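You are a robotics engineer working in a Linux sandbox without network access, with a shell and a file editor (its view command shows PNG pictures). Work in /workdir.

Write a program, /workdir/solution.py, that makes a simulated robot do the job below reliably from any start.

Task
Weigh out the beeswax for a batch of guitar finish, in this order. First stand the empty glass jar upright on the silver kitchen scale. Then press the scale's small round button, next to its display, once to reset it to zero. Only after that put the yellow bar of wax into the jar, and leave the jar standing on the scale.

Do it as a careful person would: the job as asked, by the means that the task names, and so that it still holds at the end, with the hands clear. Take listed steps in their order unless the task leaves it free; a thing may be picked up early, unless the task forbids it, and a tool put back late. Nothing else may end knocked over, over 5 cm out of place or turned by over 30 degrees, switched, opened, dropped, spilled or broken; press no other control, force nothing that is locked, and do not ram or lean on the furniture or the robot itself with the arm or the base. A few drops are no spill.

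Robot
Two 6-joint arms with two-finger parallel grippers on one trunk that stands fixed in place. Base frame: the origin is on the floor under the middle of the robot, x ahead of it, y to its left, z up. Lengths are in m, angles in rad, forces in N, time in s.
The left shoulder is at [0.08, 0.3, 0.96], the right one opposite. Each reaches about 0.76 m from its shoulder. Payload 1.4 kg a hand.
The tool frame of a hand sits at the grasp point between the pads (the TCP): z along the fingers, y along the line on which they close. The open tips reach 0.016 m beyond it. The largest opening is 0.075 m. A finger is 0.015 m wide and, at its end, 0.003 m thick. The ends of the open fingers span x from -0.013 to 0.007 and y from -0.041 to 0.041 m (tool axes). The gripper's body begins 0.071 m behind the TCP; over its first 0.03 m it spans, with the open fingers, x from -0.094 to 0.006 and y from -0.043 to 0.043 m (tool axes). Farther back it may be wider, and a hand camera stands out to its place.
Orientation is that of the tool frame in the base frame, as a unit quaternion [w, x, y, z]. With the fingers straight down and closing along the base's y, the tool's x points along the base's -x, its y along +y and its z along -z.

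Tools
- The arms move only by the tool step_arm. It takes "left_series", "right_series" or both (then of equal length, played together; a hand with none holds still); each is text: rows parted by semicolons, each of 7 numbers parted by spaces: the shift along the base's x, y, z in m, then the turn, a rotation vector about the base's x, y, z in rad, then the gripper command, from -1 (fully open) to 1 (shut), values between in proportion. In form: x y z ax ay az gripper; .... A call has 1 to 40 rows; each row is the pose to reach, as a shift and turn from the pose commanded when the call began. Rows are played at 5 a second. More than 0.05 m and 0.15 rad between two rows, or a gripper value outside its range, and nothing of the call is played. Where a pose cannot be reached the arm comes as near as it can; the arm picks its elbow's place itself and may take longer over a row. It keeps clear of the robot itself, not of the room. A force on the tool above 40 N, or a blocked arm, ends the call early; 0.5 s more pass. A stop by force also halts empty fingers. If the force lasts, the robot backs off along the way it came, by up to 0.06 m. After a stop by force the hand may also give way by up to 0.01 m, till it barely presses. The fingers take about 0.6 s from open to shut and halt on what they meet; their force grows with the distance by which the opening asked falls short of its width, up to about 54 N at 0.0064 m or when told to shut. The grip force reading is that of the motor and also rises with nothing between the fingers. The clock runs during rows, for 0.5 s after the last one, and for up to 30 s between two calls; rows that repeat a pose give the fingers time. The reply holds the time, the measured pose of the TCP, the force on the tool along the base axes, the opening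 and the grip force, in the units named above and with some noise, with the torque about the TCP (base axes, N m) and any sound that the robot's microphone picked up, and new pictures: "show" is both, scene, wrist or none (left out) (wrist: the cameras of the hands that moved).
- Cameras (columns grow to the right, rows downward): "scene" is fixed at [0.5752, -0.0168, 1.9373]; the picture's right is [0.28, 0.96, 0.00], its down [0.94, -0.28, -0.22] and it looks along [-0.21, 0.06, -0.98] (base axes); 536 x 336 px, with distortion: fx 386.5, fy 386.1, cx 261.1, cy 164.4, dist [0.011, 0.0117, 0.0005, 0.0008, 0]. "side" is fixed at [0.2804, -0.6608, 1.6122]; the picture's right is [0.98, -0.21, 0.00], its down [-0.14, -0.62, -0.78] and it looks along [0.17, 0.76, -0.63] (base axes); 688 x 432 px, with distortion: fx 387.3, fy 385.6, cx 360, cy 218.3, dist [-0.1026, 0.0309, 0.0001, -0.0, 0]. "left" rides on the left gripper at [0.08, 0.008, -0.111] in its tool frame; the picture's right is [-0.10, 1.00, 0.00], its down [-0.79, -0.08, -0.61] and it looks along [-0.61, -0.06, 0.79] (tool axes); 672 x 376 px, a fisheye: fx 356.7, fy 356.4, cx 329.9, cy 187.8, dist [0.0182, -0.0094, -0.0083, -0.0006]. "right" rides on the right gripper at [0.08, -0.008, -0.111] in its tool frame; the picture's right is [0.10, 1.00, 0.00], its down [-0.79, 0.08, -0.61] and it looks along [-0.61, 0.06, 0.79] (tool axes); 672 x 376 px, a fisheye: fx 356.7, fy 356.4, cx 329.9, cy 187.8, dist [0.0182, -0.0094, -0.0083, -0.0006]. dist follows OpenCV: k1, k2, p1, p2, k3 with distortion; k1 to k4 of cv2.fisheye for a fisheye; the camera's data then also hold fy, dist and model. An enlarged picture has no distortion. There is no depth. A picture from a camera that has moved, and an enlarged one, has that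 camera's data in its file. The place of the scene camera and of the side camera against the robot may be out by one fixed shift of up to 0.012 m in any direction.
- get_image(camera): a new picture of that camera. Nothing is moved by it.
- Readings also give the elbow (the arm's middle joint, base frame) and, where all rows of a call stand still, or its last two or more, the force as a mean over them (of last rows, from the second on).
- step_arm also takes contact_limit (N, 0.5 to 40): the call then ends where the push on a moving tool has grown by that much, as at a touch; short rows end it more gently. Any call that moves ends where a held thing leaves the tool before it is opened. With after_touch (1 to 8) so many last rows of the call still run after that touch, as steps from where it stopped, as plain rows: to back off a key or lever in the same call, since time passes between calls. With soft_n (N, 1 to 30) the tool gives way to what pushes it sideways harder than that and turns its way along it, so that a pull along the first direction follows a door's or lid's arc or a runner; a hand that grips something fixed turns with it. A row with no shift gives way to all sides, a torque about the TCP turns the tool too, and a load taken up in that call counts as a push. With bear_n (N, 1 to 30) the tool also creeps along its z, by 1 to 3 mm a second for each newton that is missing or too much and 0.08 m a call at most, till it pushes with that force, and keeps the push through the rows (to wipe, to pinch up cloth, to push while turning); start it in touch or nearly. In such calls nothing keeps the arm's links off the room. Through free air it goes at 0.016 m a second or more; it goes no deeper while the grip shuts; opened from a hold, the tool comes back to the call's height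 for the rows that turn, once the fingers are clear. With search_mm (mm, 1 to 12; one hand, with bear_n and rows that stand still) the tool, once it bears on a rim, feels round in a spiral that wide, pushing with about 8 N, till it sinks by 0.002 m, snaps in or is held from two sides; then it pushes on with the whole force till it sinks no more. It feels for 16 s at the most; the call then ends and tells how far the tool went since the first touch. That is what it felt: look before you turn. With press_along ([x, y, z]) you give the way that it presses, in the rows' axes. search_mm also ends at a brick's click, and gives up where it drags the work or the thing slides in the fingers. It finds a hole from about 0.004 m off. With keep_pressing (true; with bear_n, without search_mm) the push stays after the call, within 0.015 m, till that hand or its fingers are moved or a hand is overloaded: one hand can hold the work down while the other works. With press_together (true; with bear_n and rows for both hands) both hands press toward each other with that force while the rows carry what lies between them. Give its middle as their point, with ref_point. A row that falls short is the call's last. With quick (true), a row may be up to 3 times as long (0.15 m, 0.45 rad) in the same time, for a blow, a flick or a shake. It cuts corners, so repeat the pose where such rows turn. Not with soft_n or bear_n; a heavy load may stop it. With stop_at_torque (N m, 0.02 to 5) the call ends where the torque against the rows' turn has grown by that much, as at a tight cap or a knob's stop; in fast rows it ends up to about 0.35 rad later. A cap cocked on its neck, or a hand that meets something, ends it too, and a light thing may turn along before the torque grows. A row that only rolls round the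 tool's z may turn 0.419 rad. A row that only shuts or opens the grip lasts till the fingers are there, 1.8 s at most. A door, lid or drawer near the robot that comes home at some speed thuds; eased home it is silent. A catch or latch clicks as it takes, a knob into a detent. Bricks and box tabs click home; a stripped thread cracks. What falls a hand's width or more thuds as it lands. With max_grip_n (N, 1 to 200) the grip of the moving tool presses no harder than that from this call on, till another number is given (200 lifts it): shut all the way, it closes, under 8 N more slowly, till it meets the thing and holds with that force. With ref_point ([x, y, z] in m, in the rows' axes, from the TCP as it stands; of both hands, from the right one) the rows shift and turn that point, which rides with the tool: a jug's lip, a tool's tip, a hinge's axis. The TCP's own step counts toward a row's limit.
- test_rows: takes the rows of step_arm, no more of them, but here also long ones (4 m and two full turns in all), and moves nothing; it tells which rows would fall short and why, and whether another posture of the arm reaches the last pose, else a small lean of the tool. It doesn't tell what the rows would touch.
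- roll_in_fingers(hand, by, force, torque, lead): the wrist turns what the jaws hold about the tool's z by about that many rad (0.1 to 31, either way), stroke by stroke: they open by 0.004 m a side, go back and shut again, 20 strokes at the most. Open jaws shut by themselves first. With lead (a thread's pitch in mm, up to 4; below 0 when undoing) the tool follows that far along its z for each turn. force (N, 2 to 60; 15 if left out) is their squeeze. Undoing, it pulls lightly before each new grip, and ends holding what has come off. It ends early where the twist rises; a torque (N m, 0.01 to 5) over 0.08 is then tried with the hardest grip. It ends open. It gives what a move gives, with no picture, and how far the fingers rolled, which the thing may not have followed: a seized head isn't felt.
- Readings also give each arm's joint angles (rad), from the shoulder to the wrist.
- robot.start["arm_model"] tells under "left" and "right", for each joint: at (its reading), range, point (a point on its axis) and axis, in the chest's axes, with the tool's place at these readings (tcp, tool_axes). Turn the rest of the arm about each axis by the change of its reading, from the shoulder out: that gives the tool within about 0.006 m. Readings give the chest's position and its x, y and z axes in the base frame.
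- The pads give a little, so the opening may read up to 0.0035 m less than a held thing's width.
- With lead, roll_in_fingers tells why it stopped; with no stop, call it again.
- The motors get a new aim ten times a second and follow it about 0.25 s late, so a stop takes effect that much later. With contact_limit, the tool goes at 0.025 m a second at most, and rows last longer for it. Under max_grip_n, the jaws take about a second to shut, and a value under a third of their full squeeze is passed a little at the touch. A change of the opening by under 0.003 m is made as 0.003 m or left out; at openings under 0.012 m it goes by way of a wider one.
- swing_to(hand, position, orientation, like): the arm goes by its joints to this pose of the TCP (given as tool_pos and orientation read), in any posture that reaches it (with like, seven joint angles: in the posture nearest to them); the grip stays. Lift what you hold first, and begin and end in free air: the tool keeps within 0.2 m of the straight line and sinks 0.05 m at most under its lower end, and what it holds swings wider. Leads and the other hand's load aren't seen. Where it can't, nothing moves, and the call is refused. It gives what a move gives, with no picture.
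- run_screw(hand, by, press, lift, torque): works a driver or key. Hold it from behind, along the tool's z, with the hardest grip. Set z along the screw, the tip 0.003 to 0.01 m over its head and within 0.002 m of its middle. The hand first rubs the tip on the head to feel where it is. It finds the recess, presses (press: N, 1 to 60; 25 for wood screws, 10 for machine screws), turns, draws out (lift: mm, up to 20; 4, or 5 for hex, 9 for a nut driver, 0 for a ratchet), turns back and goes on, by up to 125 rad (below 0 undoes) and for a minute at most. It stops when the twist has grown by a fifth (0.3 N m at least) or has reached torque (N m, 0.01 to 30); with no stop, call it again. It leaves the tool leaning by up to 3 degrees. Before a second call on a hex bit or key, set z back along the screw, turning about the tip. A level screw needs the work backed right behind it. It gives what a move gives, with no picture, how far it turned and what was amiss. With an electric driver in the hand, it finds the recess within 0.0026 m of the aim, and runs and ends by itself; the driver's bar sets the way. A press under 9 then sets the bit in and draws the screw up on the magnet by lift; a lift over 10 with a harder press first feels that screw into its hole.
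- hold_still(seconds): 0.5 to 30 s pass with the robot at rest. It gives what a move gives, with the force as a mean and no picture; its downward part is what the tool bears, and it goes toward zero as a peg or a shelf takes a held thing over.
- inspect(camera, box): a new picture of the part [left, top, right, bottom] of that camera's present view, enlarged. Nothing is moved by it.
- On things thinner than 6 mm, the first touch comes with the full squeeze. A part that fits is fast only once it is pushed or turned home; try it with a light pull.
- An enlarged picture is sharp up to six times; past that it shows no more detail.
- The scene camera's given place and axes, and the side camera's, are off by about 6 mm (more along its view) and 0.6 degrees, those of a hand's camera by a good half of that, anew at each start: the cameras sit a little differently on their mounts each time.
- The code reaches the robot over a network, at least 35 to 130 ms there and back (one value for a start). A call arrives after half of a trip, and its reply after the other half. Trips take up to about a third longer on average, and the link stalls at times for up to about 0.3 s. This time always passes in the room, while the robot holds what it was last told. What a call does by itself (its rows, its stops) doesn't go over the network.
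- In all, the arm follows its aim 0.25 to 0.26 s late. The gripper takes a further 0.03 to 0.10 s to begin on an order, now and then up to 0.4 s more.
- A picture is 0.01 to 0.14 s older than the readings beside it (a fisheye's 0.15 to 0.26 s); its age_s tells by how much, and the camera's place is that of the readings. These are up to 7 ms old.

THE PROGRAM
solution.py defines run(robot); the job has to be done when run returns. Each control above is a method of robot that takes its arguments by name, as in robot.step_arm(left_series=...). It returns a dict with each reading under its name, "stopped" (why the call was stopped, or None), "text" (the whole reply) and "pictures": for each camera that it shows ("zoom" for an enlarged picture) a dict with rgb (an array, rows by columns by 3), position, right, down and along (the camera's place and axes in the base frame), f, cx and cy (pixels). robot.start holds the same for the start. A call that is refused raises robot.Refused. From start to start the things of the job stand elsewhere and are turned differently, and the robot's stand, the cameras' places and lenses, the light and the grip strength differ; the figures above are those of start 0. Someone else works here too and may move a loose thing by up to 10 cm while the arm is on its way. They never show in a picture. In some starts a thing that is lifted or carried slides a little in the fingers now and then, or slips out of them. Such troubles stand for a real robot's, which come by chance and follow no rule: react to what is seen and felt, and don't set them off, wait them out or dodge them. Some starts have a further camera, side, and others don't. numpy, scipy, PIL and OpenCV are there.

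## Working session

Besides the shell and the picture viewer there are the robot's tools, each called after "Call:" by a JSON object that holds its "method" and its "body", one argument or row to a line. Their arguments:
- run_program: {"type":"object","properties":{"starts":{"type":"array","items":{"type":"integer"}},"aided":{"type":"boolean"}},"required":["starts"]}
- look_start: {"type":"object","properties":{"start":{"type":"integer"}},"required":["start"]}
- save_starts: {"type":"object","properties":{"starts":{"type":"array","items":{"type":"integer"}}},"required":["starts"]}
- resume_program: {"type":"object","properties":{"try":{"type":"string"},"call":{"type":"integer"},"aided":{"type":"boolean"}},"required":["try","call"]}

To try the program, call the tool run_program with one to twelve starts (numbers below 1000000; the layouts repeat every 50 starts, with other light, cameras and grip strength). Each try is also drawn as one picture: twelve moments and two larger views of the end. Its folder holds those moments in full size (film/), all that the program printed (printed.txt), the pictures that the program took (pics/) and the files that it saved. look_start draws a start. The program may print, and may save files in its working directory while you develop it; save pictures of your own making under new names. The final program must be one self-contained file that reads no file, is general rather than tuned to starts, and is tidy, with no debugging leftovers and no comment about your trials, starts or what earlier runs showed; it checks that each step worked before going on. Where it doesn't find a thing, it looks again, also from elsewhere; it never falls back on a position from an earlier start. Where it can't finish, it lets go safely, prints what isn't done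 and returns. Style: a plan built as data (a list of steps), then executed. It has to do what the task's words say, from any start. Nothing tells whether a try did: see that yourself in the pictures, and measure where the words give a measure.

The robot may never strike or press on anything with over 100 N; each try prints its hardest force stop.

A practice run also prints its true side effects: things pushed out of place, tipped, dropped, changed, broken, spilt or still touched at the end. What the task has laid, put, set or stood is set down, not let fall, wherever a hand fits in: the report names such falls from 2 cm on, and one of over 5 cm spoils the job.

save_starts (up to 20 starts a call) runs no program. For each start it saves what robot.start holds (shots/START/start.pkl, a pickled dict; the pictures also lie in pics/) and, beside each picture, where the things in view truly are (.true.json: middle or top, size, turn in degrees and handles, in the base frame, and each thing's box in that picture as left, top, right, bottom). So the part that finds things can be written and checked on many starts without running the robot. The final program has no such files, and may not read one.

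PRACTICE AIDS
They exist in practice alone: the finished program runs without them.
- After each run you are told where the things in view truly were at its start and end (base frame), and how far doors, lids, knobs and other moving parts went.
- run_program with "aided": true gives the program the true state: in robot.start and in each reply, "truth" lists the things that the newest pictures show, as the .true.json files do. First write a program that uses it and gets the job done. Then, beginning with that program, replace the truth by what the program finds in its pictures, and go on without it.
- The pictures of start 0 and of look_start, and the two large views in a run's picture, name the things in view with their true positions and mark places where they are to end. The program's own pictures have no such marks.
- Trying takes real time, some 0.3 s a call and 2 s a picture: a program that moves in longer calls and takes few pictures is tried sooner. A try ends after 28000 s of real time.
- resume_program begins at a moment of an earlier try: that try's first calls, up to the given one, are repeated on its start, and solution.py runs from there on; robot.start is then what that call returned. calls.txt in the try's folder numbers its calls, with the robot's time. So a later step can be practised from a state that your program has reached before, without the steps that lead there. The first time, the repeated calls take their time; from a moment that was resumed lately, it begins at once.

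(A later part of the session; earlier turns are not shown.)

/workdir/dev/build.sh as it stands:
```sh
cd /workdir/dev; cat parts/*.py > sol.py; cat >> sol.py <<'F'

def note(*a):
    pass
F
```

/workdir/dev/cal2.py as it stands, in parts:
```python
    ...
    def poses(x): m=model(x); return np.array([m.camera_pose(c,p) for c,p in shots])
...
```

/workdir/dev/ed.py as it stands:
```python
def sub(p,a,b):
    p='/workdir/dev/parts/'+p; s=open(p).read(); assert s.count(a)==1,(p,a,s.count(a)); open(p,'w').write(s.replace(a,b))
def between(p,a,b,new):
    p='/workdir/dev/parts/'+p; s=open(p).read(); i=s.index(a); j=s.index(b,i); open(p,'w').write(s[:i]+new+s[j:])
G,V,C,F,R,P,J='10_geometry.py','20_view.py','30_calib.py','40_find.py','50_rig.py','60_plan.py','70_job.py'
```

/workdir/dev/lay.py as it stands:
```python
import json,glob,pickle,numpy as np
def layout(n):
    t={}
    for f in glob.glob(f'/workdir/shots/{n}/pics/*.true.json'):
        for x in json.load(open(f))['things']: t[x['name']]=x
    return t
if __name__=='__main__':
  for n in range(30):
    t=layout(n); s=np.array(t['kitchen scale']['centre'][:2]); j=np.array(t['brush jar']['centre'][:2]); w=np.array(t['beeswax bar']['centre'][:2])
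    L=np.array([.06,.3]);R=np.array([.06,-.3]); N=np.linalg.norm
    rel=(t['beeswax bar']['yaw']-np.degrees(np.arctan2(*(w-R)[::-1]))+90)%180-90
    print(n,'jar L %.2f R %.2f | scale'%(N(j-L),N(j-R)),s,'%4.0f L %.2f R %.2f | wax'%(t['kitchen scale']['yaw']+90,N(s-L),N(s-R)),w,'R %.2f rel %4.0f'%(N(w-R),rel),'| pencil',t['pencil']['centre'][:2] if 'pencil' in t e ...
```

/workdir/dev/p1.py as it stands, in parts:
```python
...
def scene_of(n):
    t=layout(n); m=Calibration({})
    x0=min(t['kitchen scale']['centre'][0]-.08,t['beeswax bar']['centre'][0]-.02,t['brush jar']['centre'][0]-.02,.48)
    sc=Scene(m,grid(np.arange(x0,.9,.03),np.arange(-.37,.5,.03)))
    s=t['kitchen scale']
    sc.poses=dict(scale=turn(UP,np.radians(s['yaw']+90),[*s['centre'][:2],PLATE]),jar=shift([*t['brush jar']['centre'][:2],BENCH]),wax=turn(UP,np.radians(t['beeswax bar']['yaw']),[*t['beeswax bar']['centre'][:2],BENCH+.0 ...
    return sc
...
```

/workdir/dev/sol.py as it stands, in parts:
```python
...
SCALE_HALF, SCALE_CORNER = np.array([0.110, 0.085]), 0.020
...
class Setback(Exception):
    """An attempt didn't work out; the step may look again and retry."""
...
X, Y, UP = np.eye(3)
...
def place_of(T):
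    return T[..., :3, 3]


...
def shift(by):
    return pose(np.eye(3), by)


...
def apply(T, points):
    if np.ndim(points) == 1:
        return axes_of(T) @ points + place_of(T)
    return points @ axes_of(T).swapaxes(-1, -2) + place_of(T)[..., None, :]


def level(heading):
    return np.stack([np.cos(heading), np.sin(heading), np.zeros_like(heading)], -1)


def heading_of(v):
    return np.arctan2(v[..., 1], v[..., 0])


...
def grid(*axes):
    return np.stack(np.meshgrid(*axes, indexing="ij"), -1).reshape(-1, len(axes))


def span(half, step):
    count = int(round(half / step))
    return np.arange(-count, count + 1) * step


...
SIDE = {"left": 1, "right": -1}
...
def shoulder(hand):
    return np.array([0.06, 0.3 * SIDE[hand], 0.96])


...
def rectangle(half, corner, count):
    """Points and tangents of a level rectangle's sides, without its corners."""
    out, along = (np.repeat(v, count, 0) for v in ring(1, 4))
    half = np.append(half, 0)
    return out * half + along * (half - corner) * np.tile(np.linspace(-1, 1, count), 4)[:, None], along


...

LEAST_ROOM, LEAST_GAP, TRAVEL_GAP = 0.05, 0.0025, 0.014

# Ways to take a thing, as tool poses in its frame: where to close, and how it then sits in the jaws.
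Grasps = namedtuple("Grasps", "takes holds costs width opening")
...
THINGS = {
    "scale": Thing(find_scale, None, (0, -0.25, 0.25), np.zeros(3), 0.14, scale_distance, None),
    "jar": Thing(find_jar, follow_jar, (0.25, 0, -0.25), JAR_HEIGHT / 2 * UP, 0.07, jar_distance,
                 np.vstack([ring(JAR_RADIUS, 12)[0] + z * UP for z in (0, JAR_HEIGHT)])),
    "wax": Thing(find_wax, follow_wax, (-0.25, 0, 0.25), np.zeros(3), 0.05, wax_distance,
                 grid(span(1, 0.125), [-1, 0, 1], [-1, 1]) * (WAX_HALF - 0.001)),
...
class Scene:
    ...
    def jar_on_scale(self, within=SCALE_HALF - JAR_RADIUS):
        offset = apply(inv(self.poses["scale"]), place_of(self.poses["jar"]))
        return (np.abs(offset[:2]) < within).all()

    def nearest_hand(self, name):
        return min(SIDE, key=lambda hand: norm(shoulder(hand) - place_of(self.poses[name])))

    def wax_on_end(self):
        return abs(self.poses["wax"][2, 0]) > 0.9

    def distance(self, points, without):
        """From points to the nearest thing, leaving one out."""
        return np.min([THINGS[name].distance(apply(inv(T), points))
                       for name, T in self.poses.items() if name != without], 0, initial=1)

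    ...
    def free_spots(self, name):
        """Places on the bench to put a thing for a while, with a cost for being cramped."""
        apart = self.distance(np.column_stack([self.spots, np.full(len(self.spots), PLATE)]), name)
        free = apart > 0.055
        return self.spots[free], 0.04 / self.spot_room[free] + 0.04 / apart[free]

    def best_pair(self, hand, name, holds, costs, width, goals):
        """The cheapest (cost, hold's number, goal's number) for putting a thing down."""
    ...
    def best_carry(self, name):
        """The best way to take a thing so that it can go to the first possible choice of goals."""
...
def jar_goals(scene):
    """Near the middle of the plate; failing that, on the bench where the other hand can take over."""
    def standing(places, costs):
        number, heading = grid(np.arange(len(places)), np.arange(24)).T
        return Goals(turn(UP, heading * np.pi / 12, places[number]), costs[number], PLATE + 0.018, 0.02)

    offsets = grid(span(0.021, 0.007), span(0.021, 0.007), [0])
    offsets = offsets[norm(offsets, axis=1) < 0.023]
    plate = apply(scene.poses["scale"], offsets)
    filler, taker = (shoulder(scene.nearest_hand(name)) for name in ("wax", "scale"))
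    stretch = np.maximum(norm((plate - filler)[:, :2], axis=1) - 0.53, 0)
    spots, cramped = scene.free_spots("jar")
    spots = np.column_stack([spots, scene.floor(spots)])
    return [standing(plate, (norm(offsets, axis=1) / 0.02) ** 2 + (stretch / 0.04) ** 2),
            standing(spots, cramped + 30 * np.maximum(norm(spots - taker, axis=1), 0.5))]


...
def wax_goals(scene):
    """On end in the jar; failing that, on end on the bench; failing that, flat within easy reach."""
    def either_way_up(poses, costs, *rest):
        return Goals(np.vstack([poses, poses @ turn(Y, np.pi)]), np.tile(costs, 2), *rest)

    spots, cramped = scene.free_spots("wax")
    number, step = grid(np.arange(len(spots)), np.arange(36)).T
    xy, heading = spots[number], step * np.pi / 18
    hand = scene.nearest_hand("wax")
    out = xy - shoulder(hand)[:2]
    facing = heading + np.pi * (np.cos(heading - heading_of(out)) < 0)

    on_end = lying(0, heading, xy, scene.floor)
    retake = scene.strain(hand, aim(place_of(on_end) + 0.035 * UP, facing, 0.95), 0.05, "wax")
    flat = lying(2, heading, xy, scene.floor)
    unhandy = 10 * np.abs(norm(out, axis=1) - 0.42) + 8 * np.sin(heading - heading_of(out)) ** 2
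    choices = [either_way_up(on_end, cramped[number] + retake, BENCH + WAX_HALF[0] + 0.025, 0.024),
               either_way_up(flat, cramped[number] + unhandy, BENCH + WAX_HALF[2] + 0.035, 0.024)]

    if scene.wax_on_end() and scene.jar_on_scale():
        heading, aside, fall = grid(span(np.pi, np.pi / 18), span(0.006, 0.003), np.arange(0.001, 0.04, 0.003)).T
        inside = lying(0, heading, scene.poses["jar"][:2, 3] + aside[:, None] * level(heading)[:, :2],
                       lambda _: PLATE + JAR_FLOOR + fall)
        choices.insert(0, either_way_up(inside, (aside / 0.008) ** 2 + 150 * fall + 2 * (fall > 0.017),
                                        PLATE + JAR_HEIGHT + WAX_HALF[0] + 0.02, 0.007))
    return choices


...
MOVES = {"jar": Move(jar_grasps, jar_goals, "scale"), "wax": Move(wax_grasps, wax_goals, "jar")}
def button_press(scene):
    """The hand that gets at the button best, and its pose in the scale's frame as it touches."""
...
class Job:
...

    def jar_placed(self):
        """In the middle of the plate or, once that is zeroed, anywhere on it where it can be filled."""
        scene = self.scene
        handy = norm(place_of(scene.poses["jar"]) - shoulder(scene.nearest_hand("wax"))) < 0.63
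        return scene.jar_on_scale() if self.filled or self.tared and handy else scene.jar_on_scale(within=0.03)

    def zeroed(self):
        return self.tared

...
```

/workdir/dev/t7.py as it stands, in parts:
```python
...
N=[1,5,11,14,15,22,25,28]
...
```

```bash
cd /workdir/dev && python - <<'E'
from ed import *
sub(P,'''LEAST_ROOM, LEAST_GAP, TRAVEL_GAP = 0.05, 0.0025, 0.014
''','''LEAST_ROOM, LEAST_GAP, TRAVEL_GAP = 0.05, 0.0025, 0.014
FILL_REACH = 0.665  # how far from its shoulder a hand can still lower the bar into the jar
''')
between(P,'    def nearest_hand(self, name):','    def wax_on_end','''    def stretch(self, hand, name):
        return norm(place_of(self.poses[name]) - shoulder(hand))

    def nearest_hand(self, name):
        return min(SIDE, key=lambda hand: self.stretch(hand, name))

    def filler(self):
        """The hand that is to put the wax into the jar."""
        hand = self.nearest_hand("wax")
        return hand if self.stretch(hand, "scale") < FILL_REACH + 0.015 else self.nearest_hand("scale")

''')
between(P,'    offsets = grid(span(0.021','    spots, cramped = scene.free_spots("jar")','''    offsets = grid(span(0.028, 0.007), span(0.028, 0.007), [0])
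    offsets = offsets[norm(offsets, axis=1) < 0.031]
    plate, taker = apply(scene.poses["scale"], offsets), shoulder(scene.nearest_hand("scale"))
    spare = FILL_REACH - norm(plate - shoulder(scene.filler()), axis=1)
    unhandy = (np.maximum(0.135 - spare, 0) / 0.04) ** 2 + 10 * (spare < 0.01)
''')
sub(P,'''(norm(offsets, axis=1) / 0.02) ** 2 + (stretch / 0.04) ** 2)''','''(norm(offsets, axis=1) / 0.02) ** 2 + unhandy)''')
sub(P,'''    hand = scene.nearest_hand("wax")
    out =''','''    hand = scene.filler()
    out =''')
between(J,'    def jar_placed(self):','    def zeroed','''    def jar_placed(self):
        """Within reach for filling, and near the middle of the plate or, once that is zeroed, anywhere on it."""
        scene = self.scene
        handy = self.filled or scene.stretch(scene.filler(), "jar") < FILL_REACH
        return handy and (scene.jar_on_scale() if self.tared else scene.jar_on_scale(within=0.036))

''')
E
sh build.sh; cat p1.py | head -30; cat > p4.py <<'E'
import os; os.environ['OPENBLAS_NUM_THREADS']='1'
from p1 import *
rng=np.random.default_rng(int(sys.argv[1])); t0=time.time(); N=Counter()
def foot(sc,name):
    if name=='scale': return apply(sc.poses[name],rectangle(SCALE_HALF,.005,12)[0]-.005*UP)
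    return apply(sc.poses[name],THINGS[name].surface)*[1,1,0]+.91*UP
while time.time()-t0<450:
    n=rng.choice([14,15,13,28,20,3,27]); sc=scene_of(n); name='scale'
    sc.poses[name]=shift(rng.uniform(.0,.12)*level(rng.uniform(-0.3,1.3)))@sc.poses[name]
    P=foot(sc,name)
    if sc.distance(P,name).min()<.01 or sc.stretch('right','scale')<0.65: continue
    N[name]+=1; start={k:(v[:2,3].round(3).tolist(),round(float(np.degrees(heading_of(v[:,0]))))) for k,v in sc.poses.items()}; hist=[]
    try:
      for th in ('jar','wax'):
        for k in range(5):
            ch=MOVES[th].goals(sc); c=sc.best_carry(th)
            for tier,g in enumerate(ch):
                cost,i,j=sc.best_pair(c.hand,th,c.hold[None],np.zeros(1),c.width,g)
                if np.isfinite(cost): break
            sc.poses[th]=g.poses[j]; hist.append(f'{th[0]}{c.hand[0]}{len(ch)-tier}')
            if tier==0 and (th=='jar' or len(ch)==3): break
        else: raise Setback('loop '+th)
        if th=='jar':
            hist.append('b'+button_press(sc)[0][0]); hist.append(round(sc.stretch(sc.filler(),'jar'),3).item())
      print(n,start['scale'],hist,flush=True)
    except Setback as e: N['fail',name]+=1; print('FAIL',n,name,e,start,hist,flush=True)
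print(N)
E
(python p4.py 1 > /tmp/a1.txt 2>&1 &  python p4.py 2 > /tmp/a2.txt 2>&1; wait); cat /tmp/a1.txt /tmp/a2.txt
```

```text
from t7 import *
import resource
from lay import layout
np.set_printoptions(precision=3)
def scene_of(n):
    t=layout(n); m=Calibration({})
    x0=min(t['kitchen scale']['centre'][0]-.08,t['beeswax bar']['centre'][0]-.02,t['brush jar']['centre'][0]-.02,.48)
    sc=Scene(m,grid(np.arange(x0,.9,.03),np.arange(-.37,.5,.03)))
    s=t['kitchen scale']
    sc.poses=dict(scale=turn(UP,np.radians(s['yaw']+90),[*s['centre'][:2],PLATE]),jar=shift([*t['brush jar']['centre'][:2],BENCH]),wax=turn(UP,np.radians(t['beeswax bar']['yaw']),[*t['beeswax bar']['centre'][:2],BENCH+.0125]))
    return sc
def desc(T): return f'{place_of(T)} lean {np.arccos(-T[2,2]):.2f} hd {heading_of(T[:,2]):.2f} camup {T[2,0]:.1f}'
if __name__=='__main__':
  for n in map(int,sys.argv[1:]) if sys.argv[1:] else range(30):
    sc=scene_of(n); print('==',n)
    for name,gr,go in (('jar',lambda:jar_grasps(),jar_goals),('wax',lambda:wax_grasps(sc.poses['wax']),wax_goals)):
        for k in range(4):
            t=time.time()
            try: ch=go(sc); c=sc.best_carry(name)
            except Setback as e: print('   ',name,e); break
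            for tier,g in enumerate(ch):
                cost,i,j=sc.best_pair(c.hand,name,c.hold[None],np.zeros(1),c.width,g)
                if np.isfinite(cost): break
            A=sc.poses[name]@c.take; B=g.poses[j]@c.hold
            done=tier==0 and (name=='jar' or len(ch)==3)
            print(f'   {name} {c.hand[0]} tier {len(ch)-tier} cost {c.cost:.1f} w {c.width:.3f} skew {sizes(difference(c.take,c.hold))[1]:.2f}',desc(A),'->',desc(B),f'gap {sc.gap(B[None],hand_shape(c.width+g.release),name)[0]*1000:.1f}',f'fall {(g.poses[j][2,3]-.035-.921)*1000:.0f}' if done and name=='wax' else '',f'{time.time()-t:.1f}s {resource.getrusage(0).ru_maxrss//1024}MB')
            sc.poses[name]=g.poses[j]
            if done: break
28 ([0.722, -0.052], 7) ['jr2', 'br', 0.679, 'wr1', 'wr2', 'wr3']
FAIL 28 scale loop wax {'scale': ([0.72, -0.022], 7), 'jar': ([0.5, 0.265], 0), 'wax': ([0.648, -0.286], -89)} ['jr2', 'br', 0.688, 'wr1', 'wr2', 'wr2', 'wr2', 'wr2']
27 ([0.67, 0.074], 7) ['jl2', 'bl', 0.627, 'wr2', 'wl3']
27 ([0.64, 0.055], 7) ['jl2', 'br', 0.606, 'wl2', 'wl3']
3 ([0.713, -0.033], 0) ['jr2', 'br', 0.678, 'wr2', 'wr3']
14 ([0.683, -0.016], 2) ['jr2', 'br', 0.658, 'wr2', 'wr3']
14 ([0.698, -0.006], 2) ['jr2', 'br', 0.675, 'wr2', 'wr3']
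FAIL 14 scale loop wax {'scale': ([0.732, -0.012], 2), 'jar': ([0.552, 0.167], 0), 'wax': ([0.445, -0.208], -155)} ['jr2', 'br', 0.704, 'wr2', 'wr2', 'wr2', 'wr2', 'wr2']
28 ([0.68, 0.015], 7) ['jl2', 'br', 0.655, 'wr1', 'wl2', 'wl3']
27 ([0.631, 0.029], 7) ['jl2', 'br', 0.632, 'wr2', 'wr3']
28 ([0.69, 0.018], 7) ['jl2', 'br', 0.662, 'wr1', 'wl2', 'wl3']
20 ([0.64, 0.028], 18) ['jl2', 'br', 0.64, 'wr2', 'wr3']
FAIL 14 scale loop jar {'scale': ([0.762, -0.02], 2), 'jar': ([0.552, 0.167], 0), 'wax': ([0.445, -0.208], -155)} ['jl1', 'jr1', 'jr1', 'jr1', 'jr1']
20 ([0.698, -0.019], 18) ['jl2', 'br', 0.671, 'wr2', 'wr3']
28 ([0.657, 0.046], 7) ['jl2', 'br', 0.624, 'wr1', 'wl2', 'wl3']
FAIL 14 scale loop jar {'scale': ([0.762, 0.025], 2), 'jar': ([0.552, 0.167], 0), 'wax': ([0.445, -0.208], -155)} ['jl1', 'jl1', 'jl1', 'jl1', 'jl1']
15 ([0.619, 0.102], -23) ['jl2', 'bl', 0.58, 'wr2', 'wl3']
15 ([0.606, 0.119], -23) ['jl2', 'bl', 0.57, 'wr2', 'wl3']
27 ([0.602, 0.092], 7) ['jl2', 'bl', 0.645, 'wr2', 'wr3']
15 ([0.616, 0.058], -23) ['jl2', 'bl', 0.637, 'wr2', 'wr3']
14 ([0.712, 0.068], 2) ['jl2', 'bl', 0.664, 'wr2', 'wl3']
14 ([0.686, 0.003], 2) ['jl2', 'br', 0.666, 'wr2', 'wl3']
13 ([0.667, 0.013], -4) ['jl2', 'br', 0.644, 'wr2', 'wl3']
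FAIL 14 scale loop wax {'scale': ([0.712, -0.012], 2), 'jar': ([0.552, 0.167], 0), 'wax': ([0.445, -0.208], -155)} ['jr2', 'br', 0.686, 'wr2', 'wr2', 'wr2', 'wr2', 'wr2']
14 ([0.688, -0.014], 2) ['jr2', 'br', 0.663, 'wr2', 'wr3']
20 ([0.643, 0.044], 18) ['jl2', 'br', 0.649, 'wr2', 'wr3']
15 ([0.64, 0.029], -23) ['jl2', 'bl', 0.639, 'wr2', 'wr3']
13 ([0.687, 0.028], -4) ['jl2', 'br', 0.656, 'wr2', 'wl3']
15 ([0.638, 0.095], -23) ['jl2', 'bl', 0.594, 'wr2', 'wl3']
3 ([0.662, -0.034], 0) ['jl2', 'br', 0.631, 'wr2', 'wr3']
FAIL 14 scale loop jar {'scale': ([0.741, 0.012], 2), 'jar': ([0.552, 0.167], 0), 'wax': ([0.445, -0.208], -155)} ['jl1', 'jl1', 'jl1', 'jl1', 'jl1']
15 ([0.641, 0.105], -23) ['jl2', 'bl', 0.593, 'wr2', 'wl3']
20 ([0.642, -0.002], 18) ['jl2', 'br', 0.628, 'wr2', 'wr3']
3 ([0.642, 0.016], 0) ['jl2', 'br', 0.638, 'wr2', 'wr3']
13 ([0.621, 0.093], -4) ['jl2', 'bl', 0.584, 'wr2', 'wl3']
3 ([0.693, -0.01], 0) ['jl2', 'br', 0.669, 'wr2', 'wr3']
28 ([0.667, -0.042], 7) ['jl2', 'br', 0.634, 'wr1', 'wr2', 'wr3']
14 ([0.682, -0.013], 2) ['jl2', 'br', 0.658, 'wr2', 'wr3']
3 ([0.683, -0.054], 0) ['jr2', 'br', 0.643, 'wr2', 'wr3']
FAIL 14 scale loop wax {'scale': ([0.715, -0.013], 2), 'jar': ([0.552, 0.167], 0), 'wax': ([0.445, -0.208], -155)} ['jr2', 'br', 0.688, 'wr2', 'wr2', 'wr2', 'wr2', 'wr2']
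27 ([0.678, 0.03], 7) ['jl2', 'br', 0.651, 'wl2', 'wl3']
20 ([0.691, 0.055], 18) ['jl2', 'br', 0.649, 'wr2', 'wl3']
13 ([0.64, 0.059], -4) ['jl2', 'bl', 0.607, 'wr2', 'wl3']
20 ([0.634, 0.009], 18) ['jl2', 'br', 0.626, 'wr2', 'wr3']
3 ([0.664, -0.036], 0) ['jl2', 'br', 0.632, 'wr2', 'wr3']
FAIL 28 scale loop wax {'scale': ([0.723, -0.026], 7), 'jar': ([0.5, 0.265], 0), 'wax': ([0.648, -0.286], -89)} ['jr2', 'br', 0.69, 'wr1', 'wr2', 'wr2', 'wr2', 'wr2']
Counter({'scale': 46, ('fail', 'scale'): 8})
28 ([0.683, -0.014], 7) ['jl2', 'br', 0.658, 'wr1', 'wr2', 'wr3']
20 ([0.649, -0.02], 18) ['jl2', 'br', 0.626, 'wr2', 'wr3']
13 ([0.594, 0.072], -4) ['jl2', 'br', 0.628, 'wr2', 'wr3']
13 ([0.659, 0.036], -4) ['jl2', 'br', 0.627, 'wr2', 'wl3']
27 ([0.616, 0.081], 7) ['jl2', 'br', 0.647, 'wr2', 'wr3']
27 ([0.652, 0.115], 7) ['jl2', 'bl', 0.6, 'wr2', 'wl3']
15 ([0.651, 0.096], -23) ['jl2', 'bl', 0.606, 'wr2', 'wl3']
28 ([0.657, -0.007], 7) ['jl2', 'br', 0.638, 'wr1', 'wr2', 'wr3']
13 ([0.663, 0.057], -4) ['jl2', 'bl', 0.623, 'wr2', 'wl3']
28 ([0.646, 0.019], 7) ['jl2', 'br', 0.64, 'wr1', 'wr2', 'wr3']
27 ([0.618, 0.083], 7) ['jl2', 'br', 0.65, 'wr2', 'wr3']
20 ([0.665, -0.017], 18) ['jl2', 'br', 0.641, 'wr2', 'wr3']
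20 ([0.697, 0.011], 18) ['jl2', 'br', 0.671, 'wr2', 'wl3']
20 ([0.645, 0.037], 18) ['jl2', 'br', 0.649, 'wr2', 'wr3']
27 ([0.626, 0.041], 7) ['jl2', 'br', 0.633, 'wr2', 'wr3']
3 ([0.665, -0.013], 0) ['jl2', 'br', 0.643, 'wr2', 'wr3']
28 ([0.661, -0.0], 7) ['jl2', 'br', 0.644, 'wr1', 'wr2', 'wr3']
15 ([0.691, 0.035], -23) ['jl2', 'bl', 0.657, 'wr2', 'wl3']
28 ([0.677, 0.002], 7) ['jl2', 'br', 0.657, 'wr1', 'wl2', 'wl3']
14 ([0.681, 0.012], 2) ['jl2', 'br', 0.658, 'wr2', 'wl3']
FAIL 14 scale loop jar {'scale': ([0.758, -0.047], 2), 'jar': ([0.552, 0.167], 0), 'wax': ([0.445, -0.208], -155)} ['jl1', 'jr1', 'jr1', 'jr1', 'jr1']
14 ([0.669, -0.02], 2) ['jl2', 'br', 0.643, 'wr2', 'wr3']
28 ([0.66, -0.033], 7) ['jl2', 'br', 0.632, 'wr1', 'wr2', 'wr3']
27 ([0.637, 0.022], 7) ['jl2', 'br', 0.634, 'wr2', 'wr3']
27 ([0.617, 0.094], 7) ['jl2', 'bl', 0.58, 'wr2', 'wl3']
14 ([0.701, 0.052], 2) ['jl2', 'br', 0.66, 'wr2', 'wl3']
27 ([0.67, 0.02], 7) ['jl2', 'br', 0.648, 'wl2', 'wl3']
27 ([0.668, 0.114], 7) ['jl2', 'bl', 0.612, 'wr2', 'wl3']
27 ([0.601, 0.06], 7) ['jl2', 'br', 0.629, 'wr2', 'wr3']
FAIL 14 scale loop wax {'scale': ([0.71, -0.002], 2), 'jar': ([0.552, 0.167], 0), 'wax': ([0.445, -0.208], -155)} ['jr2', 'br', 0.688, 'wr2', 'wr2', 'wr2', 'wr2', 'wr2']
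20 ([0.685, 0.034], 18) ['jl2', 'br', 0.651, 'wr2', 'wl3']
3 ([0.709, -0.017], 0) ['jr2', 'br', 0.681, 'wr2', 'wr3']
3 ([0.643, 0.019], 0) ['jl2', 'br', 0.641, 'wr2', 'wr3']
20 ([0.688, -0.019], 18) ['jl2', 'br', 0.661, 'wr2', 'wr3']
28 ([0.673, -0.033], 7) ['jl2', 'br', 0.643, 'wr1', 'wr2', 'wr3']
FAIL 14 scale loop jar {'scale': ([0.748, -0.019], 2), 'jar': ([0.552, 0.167], 0), 'wax': ([0.445, -0.208], -155)} ['jl1', 'jr1', 'jr1', 'jr1', 'jr1']
28 ([0.638, 0.003], 7) ['jl2', 'br', 0.625, 'wr1', 'wr2', 'wr3']
27 ([0.607, 0.071], 7) ['jl2', 'br', 0.634, 'wr2', 'wr3']
20 ([0.647, 0.014], 18) ['jl2', 'br', 0.64, 'wr2', 'wr3']
14 ([0.72, 0.033], 2) ['jl2', 'br', 0.685, 'wr2', 'wl3']
27 ([0.615, 0.067], 7) ['jl2', 'br', 0.639, 'wr2', 'wr3']
14 ([0.722, 0.045], 2) ['jl2', 'br', 0.683, 'wr2', 'wl3']
27 ([0.693, 0.055], 7) ['jl2', 'br', 0.652, 'wr2', 'wl3']
15 ([0.625, 0.037], -23) ['jl2', 'bl', 0.634, 'wr2', 'wr3']
15 ([0.602, 0.101], -23) ['jl2', 'bl', 0.65, 'wr2', 'wr3']
14 ([0.712, 0.023], 2) ['jl2', 'br', 0.681, 'wr2', 'wl3']
15 ([0.599, 0.082], -23) ['jl2', 'bl', 0.637, 'wr2', 'wr3']
15 ([0.68, 0.015], -23) ['jl2', 'br', 0.656, 'wr2', 'wl3']
3 ([0.681, 0.022], 0) ['jl2', 'br', 0.654, 'wr2', 'wl3']
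Counter({'scale': 49, ('fail', 'scale'): 3})
```

```bash
cd /workdir/dev && python - <<'E'
from ed import *
sub(P,'FILL_REACH = 0.665','FILL_REACH = 0.67')
sub(P,'0.135 - spare','0.14 - spare')
sub(P,'FILL_REACH + 0.015','FILL_REACH + 0.01')
E
sh build.sh; rm -rf ../runs/01[56]_start*/pics
```

```text
(no output)
```

Call:
{"method": "run_program", "body": {
  "starts": [114,164,214,120,121,122,123,124,125,127,128,129],
  "aided": true
}}

```text
start 114: the program ran to its end; ended at 283 s after 360 calls; force stops 0; side effects: none; picture: runs/021_start114/film.png
truly, at the start (base frame, m): brush jar middle [0.552, 0.167, 0.955], turned -51.0 degrees; kitchen scale middle [0.668, -0.021, 0.909], turned -88.0 degrees; kitchen scale tare button middle [0.584, -0.079, 0.919], slid to -0.0 (shut 0.0, open 0.002); beeswax bar middle [0.445, -0.208, 0.912], turned -155.0 degrees; pencil middle [0.73, 0.257, 0.904], turned -82.0 degrees
truly, at the end (base frame, m): brush jar middle [0.636, -0.033, 0.973], turned -52.0 degrees; kitchen scale middle [0.668, -0.021, 0.909], turned -88.0 degrees; kitchen scale tare button middle [0.584, -0.079, 0.919], slid to -0.0 (shut 0.0, open 0.002); beeswax bar middle [0.631, -0.034, 0.957], turned -163.0 degrees
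truly, parts that move: kitchen scale tare button slides from 0 (shut) to 2 (open) mm: -0 at the start, -0 to 0.8 on the way, -0 at the end; bevel locking knob turns from 0 (shut) to 120 (open) degrees: 0 at the start, 0 to 0 on the way, 0 at the end
Done: the jar stands on the zeroed scale, with the wax in it.

start 164: the program ran to its end; ended at 256 s after 358 calls; force stops 0; side effects: none; picture: runs/021_start164/film.png
truly, at the start (base frame, m): brush jar middle [0.552, 0.167, 0.955], turned -51.0 degrees; kitchen scale middle [0.668, -0.021, 0.909], turned -88.0 degrees; kitchen scale tare button middle [0.584, -0.079, 0.919], slid to -0.0 (shut 0.0, open 0.002); beeswax bar middle [0.445, -0.208, 0.912], turned -155.0 degrees; pencil middle [0.73, 0.257, 0.904], turned -82.0 degrees
truly, at the end (base frame, m): brush jar middle [0.64, -0.03, 0.973], turned -102.0 degrees; kitchen scale middle [0.668, -0.021, 0.909], turned -88.0 degrees; kitchen scale tare button middle [0.584, -0.079, 0.919], slid to -0.0 (shut 0.0, open 0.002); beeswax bar middle [0.639, -0.028, 0.957], turned 148.0 degrees
truly, parts that move: kitchen scale tare button slides from 0 (shut) to 2 (open) mm: -0 at the start, -0 to 1.9 on the way, -0 at the end
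Done: the jar stands on the zeroed scale, with the wax in it.

start 214: the program ran to its end; ended at 284 s after 353 calls; force stops 0; side effects: none; picture: runs/021_start214/film.png
truly, at the start (base frame, m): brush jar middle [0.552, 0.167, 0.955], turned -51.0 degrees; kitchen scale middle [0.668, -0.021, 0.909], turned -88.0 degrees; kitchen scale tare button middle [0.584, -0.079, 0.919], slid to -0.0 (shut 0.0, open 0.002); beeswax bar middle [0.445, -0.208, 0.912], turned -155.0 degrees; pencil middle [0.73, 0.257, 0.904], turned -82.0 degrees
truly, at the end (base frame, m): brush jar middle [0.639, -0.028, 0.973], turned -102.0 degrees; kitchen scale middle [0.668, -0.021, 0.909], turned -88.0 degrees; kitchen scale tare button middle [0.584, -0.079, 0.919], slid to -0.0 (shut 0.0, open 0.002); beeswax bar middle [0.638, -0.029, 0.957], turned -172.0 degrees
truly, parts that move: kitchen scale tare button slides from 0 (shut) to 2 (open) mm: -0 at the start, -0 to 1.6 on the way, -0 at the end
Done: the jar stands on the zeroed scale, with the wax in it.

start 120: the program ran to its end; ended at 250 s after 372 calls; force stops 0; side effects: none; picture: runs/021_start120/film.png
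truly, at the start (base frame, m): brush jar middle [0.616, 0.181, 0.955], turned 128.0 degrees; kitchen scale middle [0.602, -0.02, 0.909], turned -72.0 degrees; kitchen scale tare button middle [0.537, -0.098, 0.919], slid to -0.0 (shut 0.0, open 0.002); beeswax bar middle [0.456, -0.274, 0.912], turned -75.0 degrees; pencil middle [0.73, 0.207, 0.904], turned -82.0 degrees; try square middle [0.762, 0.483, 0.908], turned -88.0 degrees; eraser middle [0.75, 0.35, 0.906], turned -70.0 degrees
truly, at the end (base frame, m): brush jar middle [0.585, -0.028, 0.973], turned 98.0 degrees; kitchen scale middle [0.602, -0.02, 0.909], turned -72.0 degrees; kitchen scale tare button middle [0.537, -0.098, 0.919], slid to -0.0 (shut 0.0, open 0.002); beeswax bar middle [0.584, -0.027, 0.957], turned -45.0 degrees
truly, parts that move: kitchen scale tare button slides from 0 (shut) to 2 (open) mm: -0 at the start, -0 to 2 on the way, -0 at the end
Done: the jar stands on the zeroed scale, with the wax in it.

start 121: the program ran to its end; ended at 238 s after 363 calls; force stops 0; side effects: none; picture: runs/021_start121/film.png
truly, at the start (base frame, m): brush jar middle [0.537, 0.3, 0.955], turned -84.0 degrees; kitchen scale middle [0.636, -0.038, 0.909], turned -82.0 degrees; kitchen scale tare button middle [0.559, -0.105, 0.919], slid to -0.0 (shut 0.0, open 0.002); beeswax bar middle [0.567, -0.206, 0.912], turned 26.0 degrees; pencil middle [0.73, 0.207, 0.904], turned -82.0 degrees; try square middle [0.762, 0.483, 0.908], turned -88.0 degrees; eraser middle [0.75, 0.35, 0.906], turned -70.0 degrees
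truly, at the end (base frame, m): brush jar middle [0.666, -0.034, 0.973], turned -135.0 degrees; kitchen scale middle [0.636, -0.038, 0.909], turned -82.0 degrees; kitchen scale tare button middle [0.559, -0.105, 0.919], slid to -0.0 (shut 0.0, open 0.002); beeswax bar middle [0.666, -0.032, 0.957], turned -104.0 degrees
truly, parts that move: kitchen scale tare button slides from 0 (shut) to 2 (open) mm: -0 at the start, -0 to 2 on the way, -0 at the end; bevel locking knob turns from 0 (shut) to 120 (open) degrees: 0 at the start, 0 to 0 on the way, 0 at the end; bevel tongue turns from 0 (shut) to 175 (open) degrees: 9 at the start, 9 to 9 on the way, 9 at the end
Done: the jar stands on the zeroed scale, with the wax in it.

start 122: the program ran to its end; ended at 263 s after 352 calls; force stops 0; side effects: none; picture: runs/021_start122/film.png
truly, at the start (base frame, m): brush jar middle [0.579, 0.342, 0.955], turned 50.0 degrees; kitchen scale middle [0.552, 0.073, 0.909], turned -92.0 degrees; kitchen scale tare button middle [0.464, 0.021, 0.919], slid to -0.0 (shut 0.0, open 0.002); beeswax bar middle [0.481, -0.196, 0.912], turned -55.0 degrees; pencil middle [0.73, 0.257, 0.904], turned -82.0 degrees
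truly, at the end (base frame, m): brush jar middle [0.546, 0.069, 0.973], turned 50.0 degrees; kitchen scale middle [0.552, 0.073, 0.909], turned -92.0 degrees; kitchen scale tare button middle [0.464, 0.021, 0.919], slid to -0.0 (shut 0.0, open 0.002); beeswax bar middle [0.543, 0.066, 0.957], turned 42.0 degrees
truly, parts that move: kitchen scale tare button slides from 0 (shut) to 2 (open) mm: -0 at the start, -0 to 2 on the way, -0 at the end
Done: the jar stands on the zeroed scale, with the wax in it.

start 123: the program ran to its end; ended at 257 s after 345 calls; force stops 0; side effects: none; picture: runs/021_start123/film.png
truly, at the start (base frame, m): brush jar middle [0.55, 0.095, 0.955], turned 174.0 degrees; kitchen scale middle [0.62, -0.05, 0.909], turned -90.0 degrees; kitchen scale tare button middle [0.534, -0.105, 0.919], slid to -0.0 (shut 0.0, open 0.002); beeswax bar middle [0.633, -0.234, 0.912], turned 45.0 degrees; try square middle [0.762, 0.433, 0.908], turned -88.0 degrees; eraser middle [0.75, 0.3, 0.906], turned -70.0 degrees; pencil middle [0.73, 0.157, 0.904], turned -82.0 degrees
truly, at the end (base frame, m): brush jar middle [0.605, -0.055, 0.973], turned 169.0 degrees; kitchen scale middle [0.62, -0.05, 0.909], turned -90.0 degrees; kitchen scale tare button middle [0.534, -0.105, 0.919], slid to -0.0 (shut 0.0, open 0.002); beeswax bar middle [0.6, -0.06, 0.957], turned 44.0 degrees
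truly, parts that move: kitchen scale tare button slides from 0 (shut) to 2 (open) mm: -0 at the start, -0 to 2 on the way, -0 at the end
Done: the jar stands on the zeroed scale, with the wax in it.

start 124: the program ran to its end; ended at 276 s after 379 calls; force stops 0; side effects: none; picture: runs/021_start124/film.png
truly, at the start (base frame, m): brush jar middle [0.587, 0.218, 0.955], turned 13.0 degrees; kitchen scale middle [0.515, -0.018, 0.909], turned -69.0 degrees; kitchen scale tare button middle [0.454, -0.1, 0.919], slid to -0.0 (shut 0.0, open 0.002); beeswax bar middle [0.565, -0.201, 0.912], turned -98.0 degrees; pencil middle [0.68, 0.207, 0.904], turned -82.0 degrees; try square middle [0.712, 0.483, 0.908], turned -88.0 degrees; eraser middle [0.7, 0.35, 0.906], turned -70.0 degrees
truly, at the end (base frame, m): brush jar middle [0.515, -0.018, 0.973], turned -6.0 degrees; kitchen scale middle [0.515, -0.018, 0.909], turned -69.0 degrees; kitchen scale tare button middle [0.454, -0.1, 0.919], slid to -0.0 (shut 0.0, open 0.002); beeswax bar middle [0.515, -0.019, 0.957], turned -143.0 degrees
truly, parts that move: kitchen scale tare button slides from 0 (shut) to 2 (open) mm: -0 at the start, -0 to 2 on the way, -0 at the end; bevel tongue turns from 0 (shut) to 175 (open) degrees: 9 at the start, 9 to 9 on the way, 9 at the end
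Setback (stand the wax on end): stopped in row 7 (right hand): the held thing left the tool; the commanded pose is now the measured one
Done: the jar stands on the zeroed scale, with the wax in it.

start 125: the program ran to its end; ended at 360 s after 483 calls; force stops 0; side effects: none; picture: runs/021_start125/film.png
truly, at the start (base frame, m): brush jar middle [0.676, 0.224, 0.955], turned -92.0 degrees; kitchen scale middle [0.593, -0.047, 0.909], turned -88.0 degrees; kitchen scale tare button middle [0.509, -0.105, 0.919], slid to -0.0 (shut 0.0, open 0.002); beeswax bar middle [0.5, -0.231, 0.912], turned -39.0 degrees; try square middle [0.812, 0.383, 0.908], turned -88.0 degrees; eraser middle [0.8, 0.25, 0.906], turned -70.0 degrees; pencil middle [0.78, 0.107, 0.904], turned -82.0 degrees
truly, at the end (base frame, m): brush jar middle [0.577, -0.051, 0.973], turned -109.0 degrees; kitchen scale middle [0.593, -0.047, 0.909], turned -88.0 degrees; kitchen scale tare button middle [0.509, -0.105, 0.919], slid to -0.0 (shut 0.0, open 0.002); beeswax bar middle [0.579, -0.049, 0.957], turned -142.0 degrees
truly, parts that move: kitchen scale tare button slides from 0 (shut) to 2 (open) mm: -0 at the start, -0 to 2 on the way, -0 at the end
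Setback (lower the wax into the jar): stopped in row 7 (right hand): the held thing left the tool; the commanded pose is now the measured one
Setback (lower the wax into the jar): stopped in row 7 (right hand): the held thing left the tool; the commanded pose is now the measured one
Setback (lower the wax into the jar): stopped in row 6 (right hand): the held thing left the tool; the commanded pose is now the measured one
Done: the jar stands on the zeroed scale, with the wax in it.

start 127: the program ran to its end; ended at 273 s after 356 calls; force stops 0; side effects: none; picture: runs/021_start127/film.png
truly, at the start (base frame, m): brush jar middle [0.497, 0.233, 0.955], turned -155.0 degrees; kitchen scale middle [0.577, 0.04, 0.909], turned -83.0 degrees; kitchen scale tare button middle [0.499, -0.025, 0.919], slid to -0.0 (shut 0.0, open 0.002); beeswax bar middle [0.47, -0.172, 0.912], turned -91.0 degrees; pencil middle [0.68, 0.257, 0.904], turned -82.0 degrees; eraser middle [0.7, 0.4, 0.906], turned -70.0 degrees; try square middle [0.712, 0.533, 0.908], turned -88.0 degrees
truly, at the end (base frame, m): brush jar middle [0.557, 0.031, 0.973], turned -171.0 degrees; kitchen scale middle [0.577, 0.04, 0.909], turned -83.0 degrees; kitchen scale tare button middle [0.499, -0.025, 0.919], slid to -0.0 (shut 0.0, open 0.002); beeswax bar middle [0.56, 0.035, 0.957], turned 59.0 degrees
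truly, parts that move: kitchen scale tare button slides from 0 (shut) to 2 (open) mm: -0 at the start, -0 to 2 on the way, -0 at the end
Done: the jar stands on the zeroed scale, with the wax in it.

start 128: the program ran to its end; ended at 288 s after 398 calls; force stops 0; side effects: none; picture: runs/021_start128/film.png
truly, at the start (base frame, m): brush jar middle [0.5, 0.265, 0.955], turned -17.0 degrees; kitchen scale middle [0.608, -0.044, 0.909], turned -83.0 degrees; kitchen scale tare button middle [0.53, -0.11, 0.919], slid to -0.0 (shut 0.0, open 0.002); beeswax bar middle [0.648, -0.286, 0.912], turned -89.0 degrees; pencil middle [0.73, 0.207, 0.904], turned -82.0 degrees; try square middle [0.762, 0.483, 0.908], turned -88.0 degrees
truly, at the end (base frame, m): brush jar middle [0.59, -0.045, 0.973], turned -16.0 degrees; kitchen scale middle [0.608, -0.044, 0.909], turned -83.0 degrees; kitchen scale tare button middle [0.53, -0.11, 0.919], slid to -0.0 (shut 0.0, open 0.002); beeswax bar middle [0.59, -0.046, 0.957], turned 56.0 degrees
truly, parts that move: kitchen scale tare button slides from 0 (shut) to 2 (open) mm: -0 at the start, -0 to 2 on the way, -0 at the end
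Setback (stand the wax on end): stopped in row 13 (right hand): the held thing left the tool; the commanded pose is now the measured one
Done: the jar stands on the zeroed scale, with the wax in it.

start 129: the program ran to its end; ended at 268 s after 343 calls; force stops 0; side effects: none; picture: runs/021_start129/film.png
truly, at the start (base frame, m): brush jar middle [0.593, 0.376, 0.955], turned 175.0 degrees; kitchen scale middle [0.515, 0.05, 0.909], turned -73.0 degrees; kitchen scale tare button middle [0.449, -0.028, 0.919], slid to -0.0 (shut 0.0, open 0.002); beeswax bar middle [0.625, -0.263, 0.912], turned 138.0 degrees; pencil middle [0.73, 0.257, 0.904], turned -82.0 degrees
truly, at the end (base frame, m): brush jar middle [0.511, 0.047, 0.973], turned 176.0 degrees; kitchen scale middle [0.515, 0.05, 0.909], turned -73.0 degrees; kitchen scale tare button middle [0.449, -0.028, 0.919], slid to -0.0 (shut 0.0, open 0.002); beeswax bar middle [0.514, 0.05, 0.957], turned 49.0 degrees
truly, parts that move: kitchen scale tare button slides from 0 (shut) to 2 (open) mm: -0 at the start, -0 to 2 on the way, -0 at the end
Done: the jar stands on the zeroed scale, with the wax in it.
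```

```bash
cd /workdir; grep -n "press\|display\|heard" runs/021_start114/log.txt | head -40; wc -l dev/parts/*.py
```

```text
182:[184] press 7.0 [  5.2   1.8  -1.1   7.7 -21.3  -0.6] -0.0
183:[185] call t=136.2 r n2 [585.5 -78.4 934.5] dq[  0.1 -18.8 -20.  -15.5   6.6  -1.3] F[1.4 0.7 3.5] w0.0 g44.5   {'heard': 'click'}
184:[185] press 14.0 [  8.7   3.1  -2.1  16.5 -43.3  -1.6] 0.0006
204:[209] display (Counter({'0': 4}),)
305:[290] display (Counter({'0': 4}),)
  202 dev/parts/10_geometry.py
   89 dev/parts/20_view.py
  136 dev/parts/30_calib.py
  220 dev/parts/40_find.py
  139 dev/parts/50_rig.py
  245 dev/parts/60_plan.py
  329 dev/parts/70_job.py
 1360 total
```

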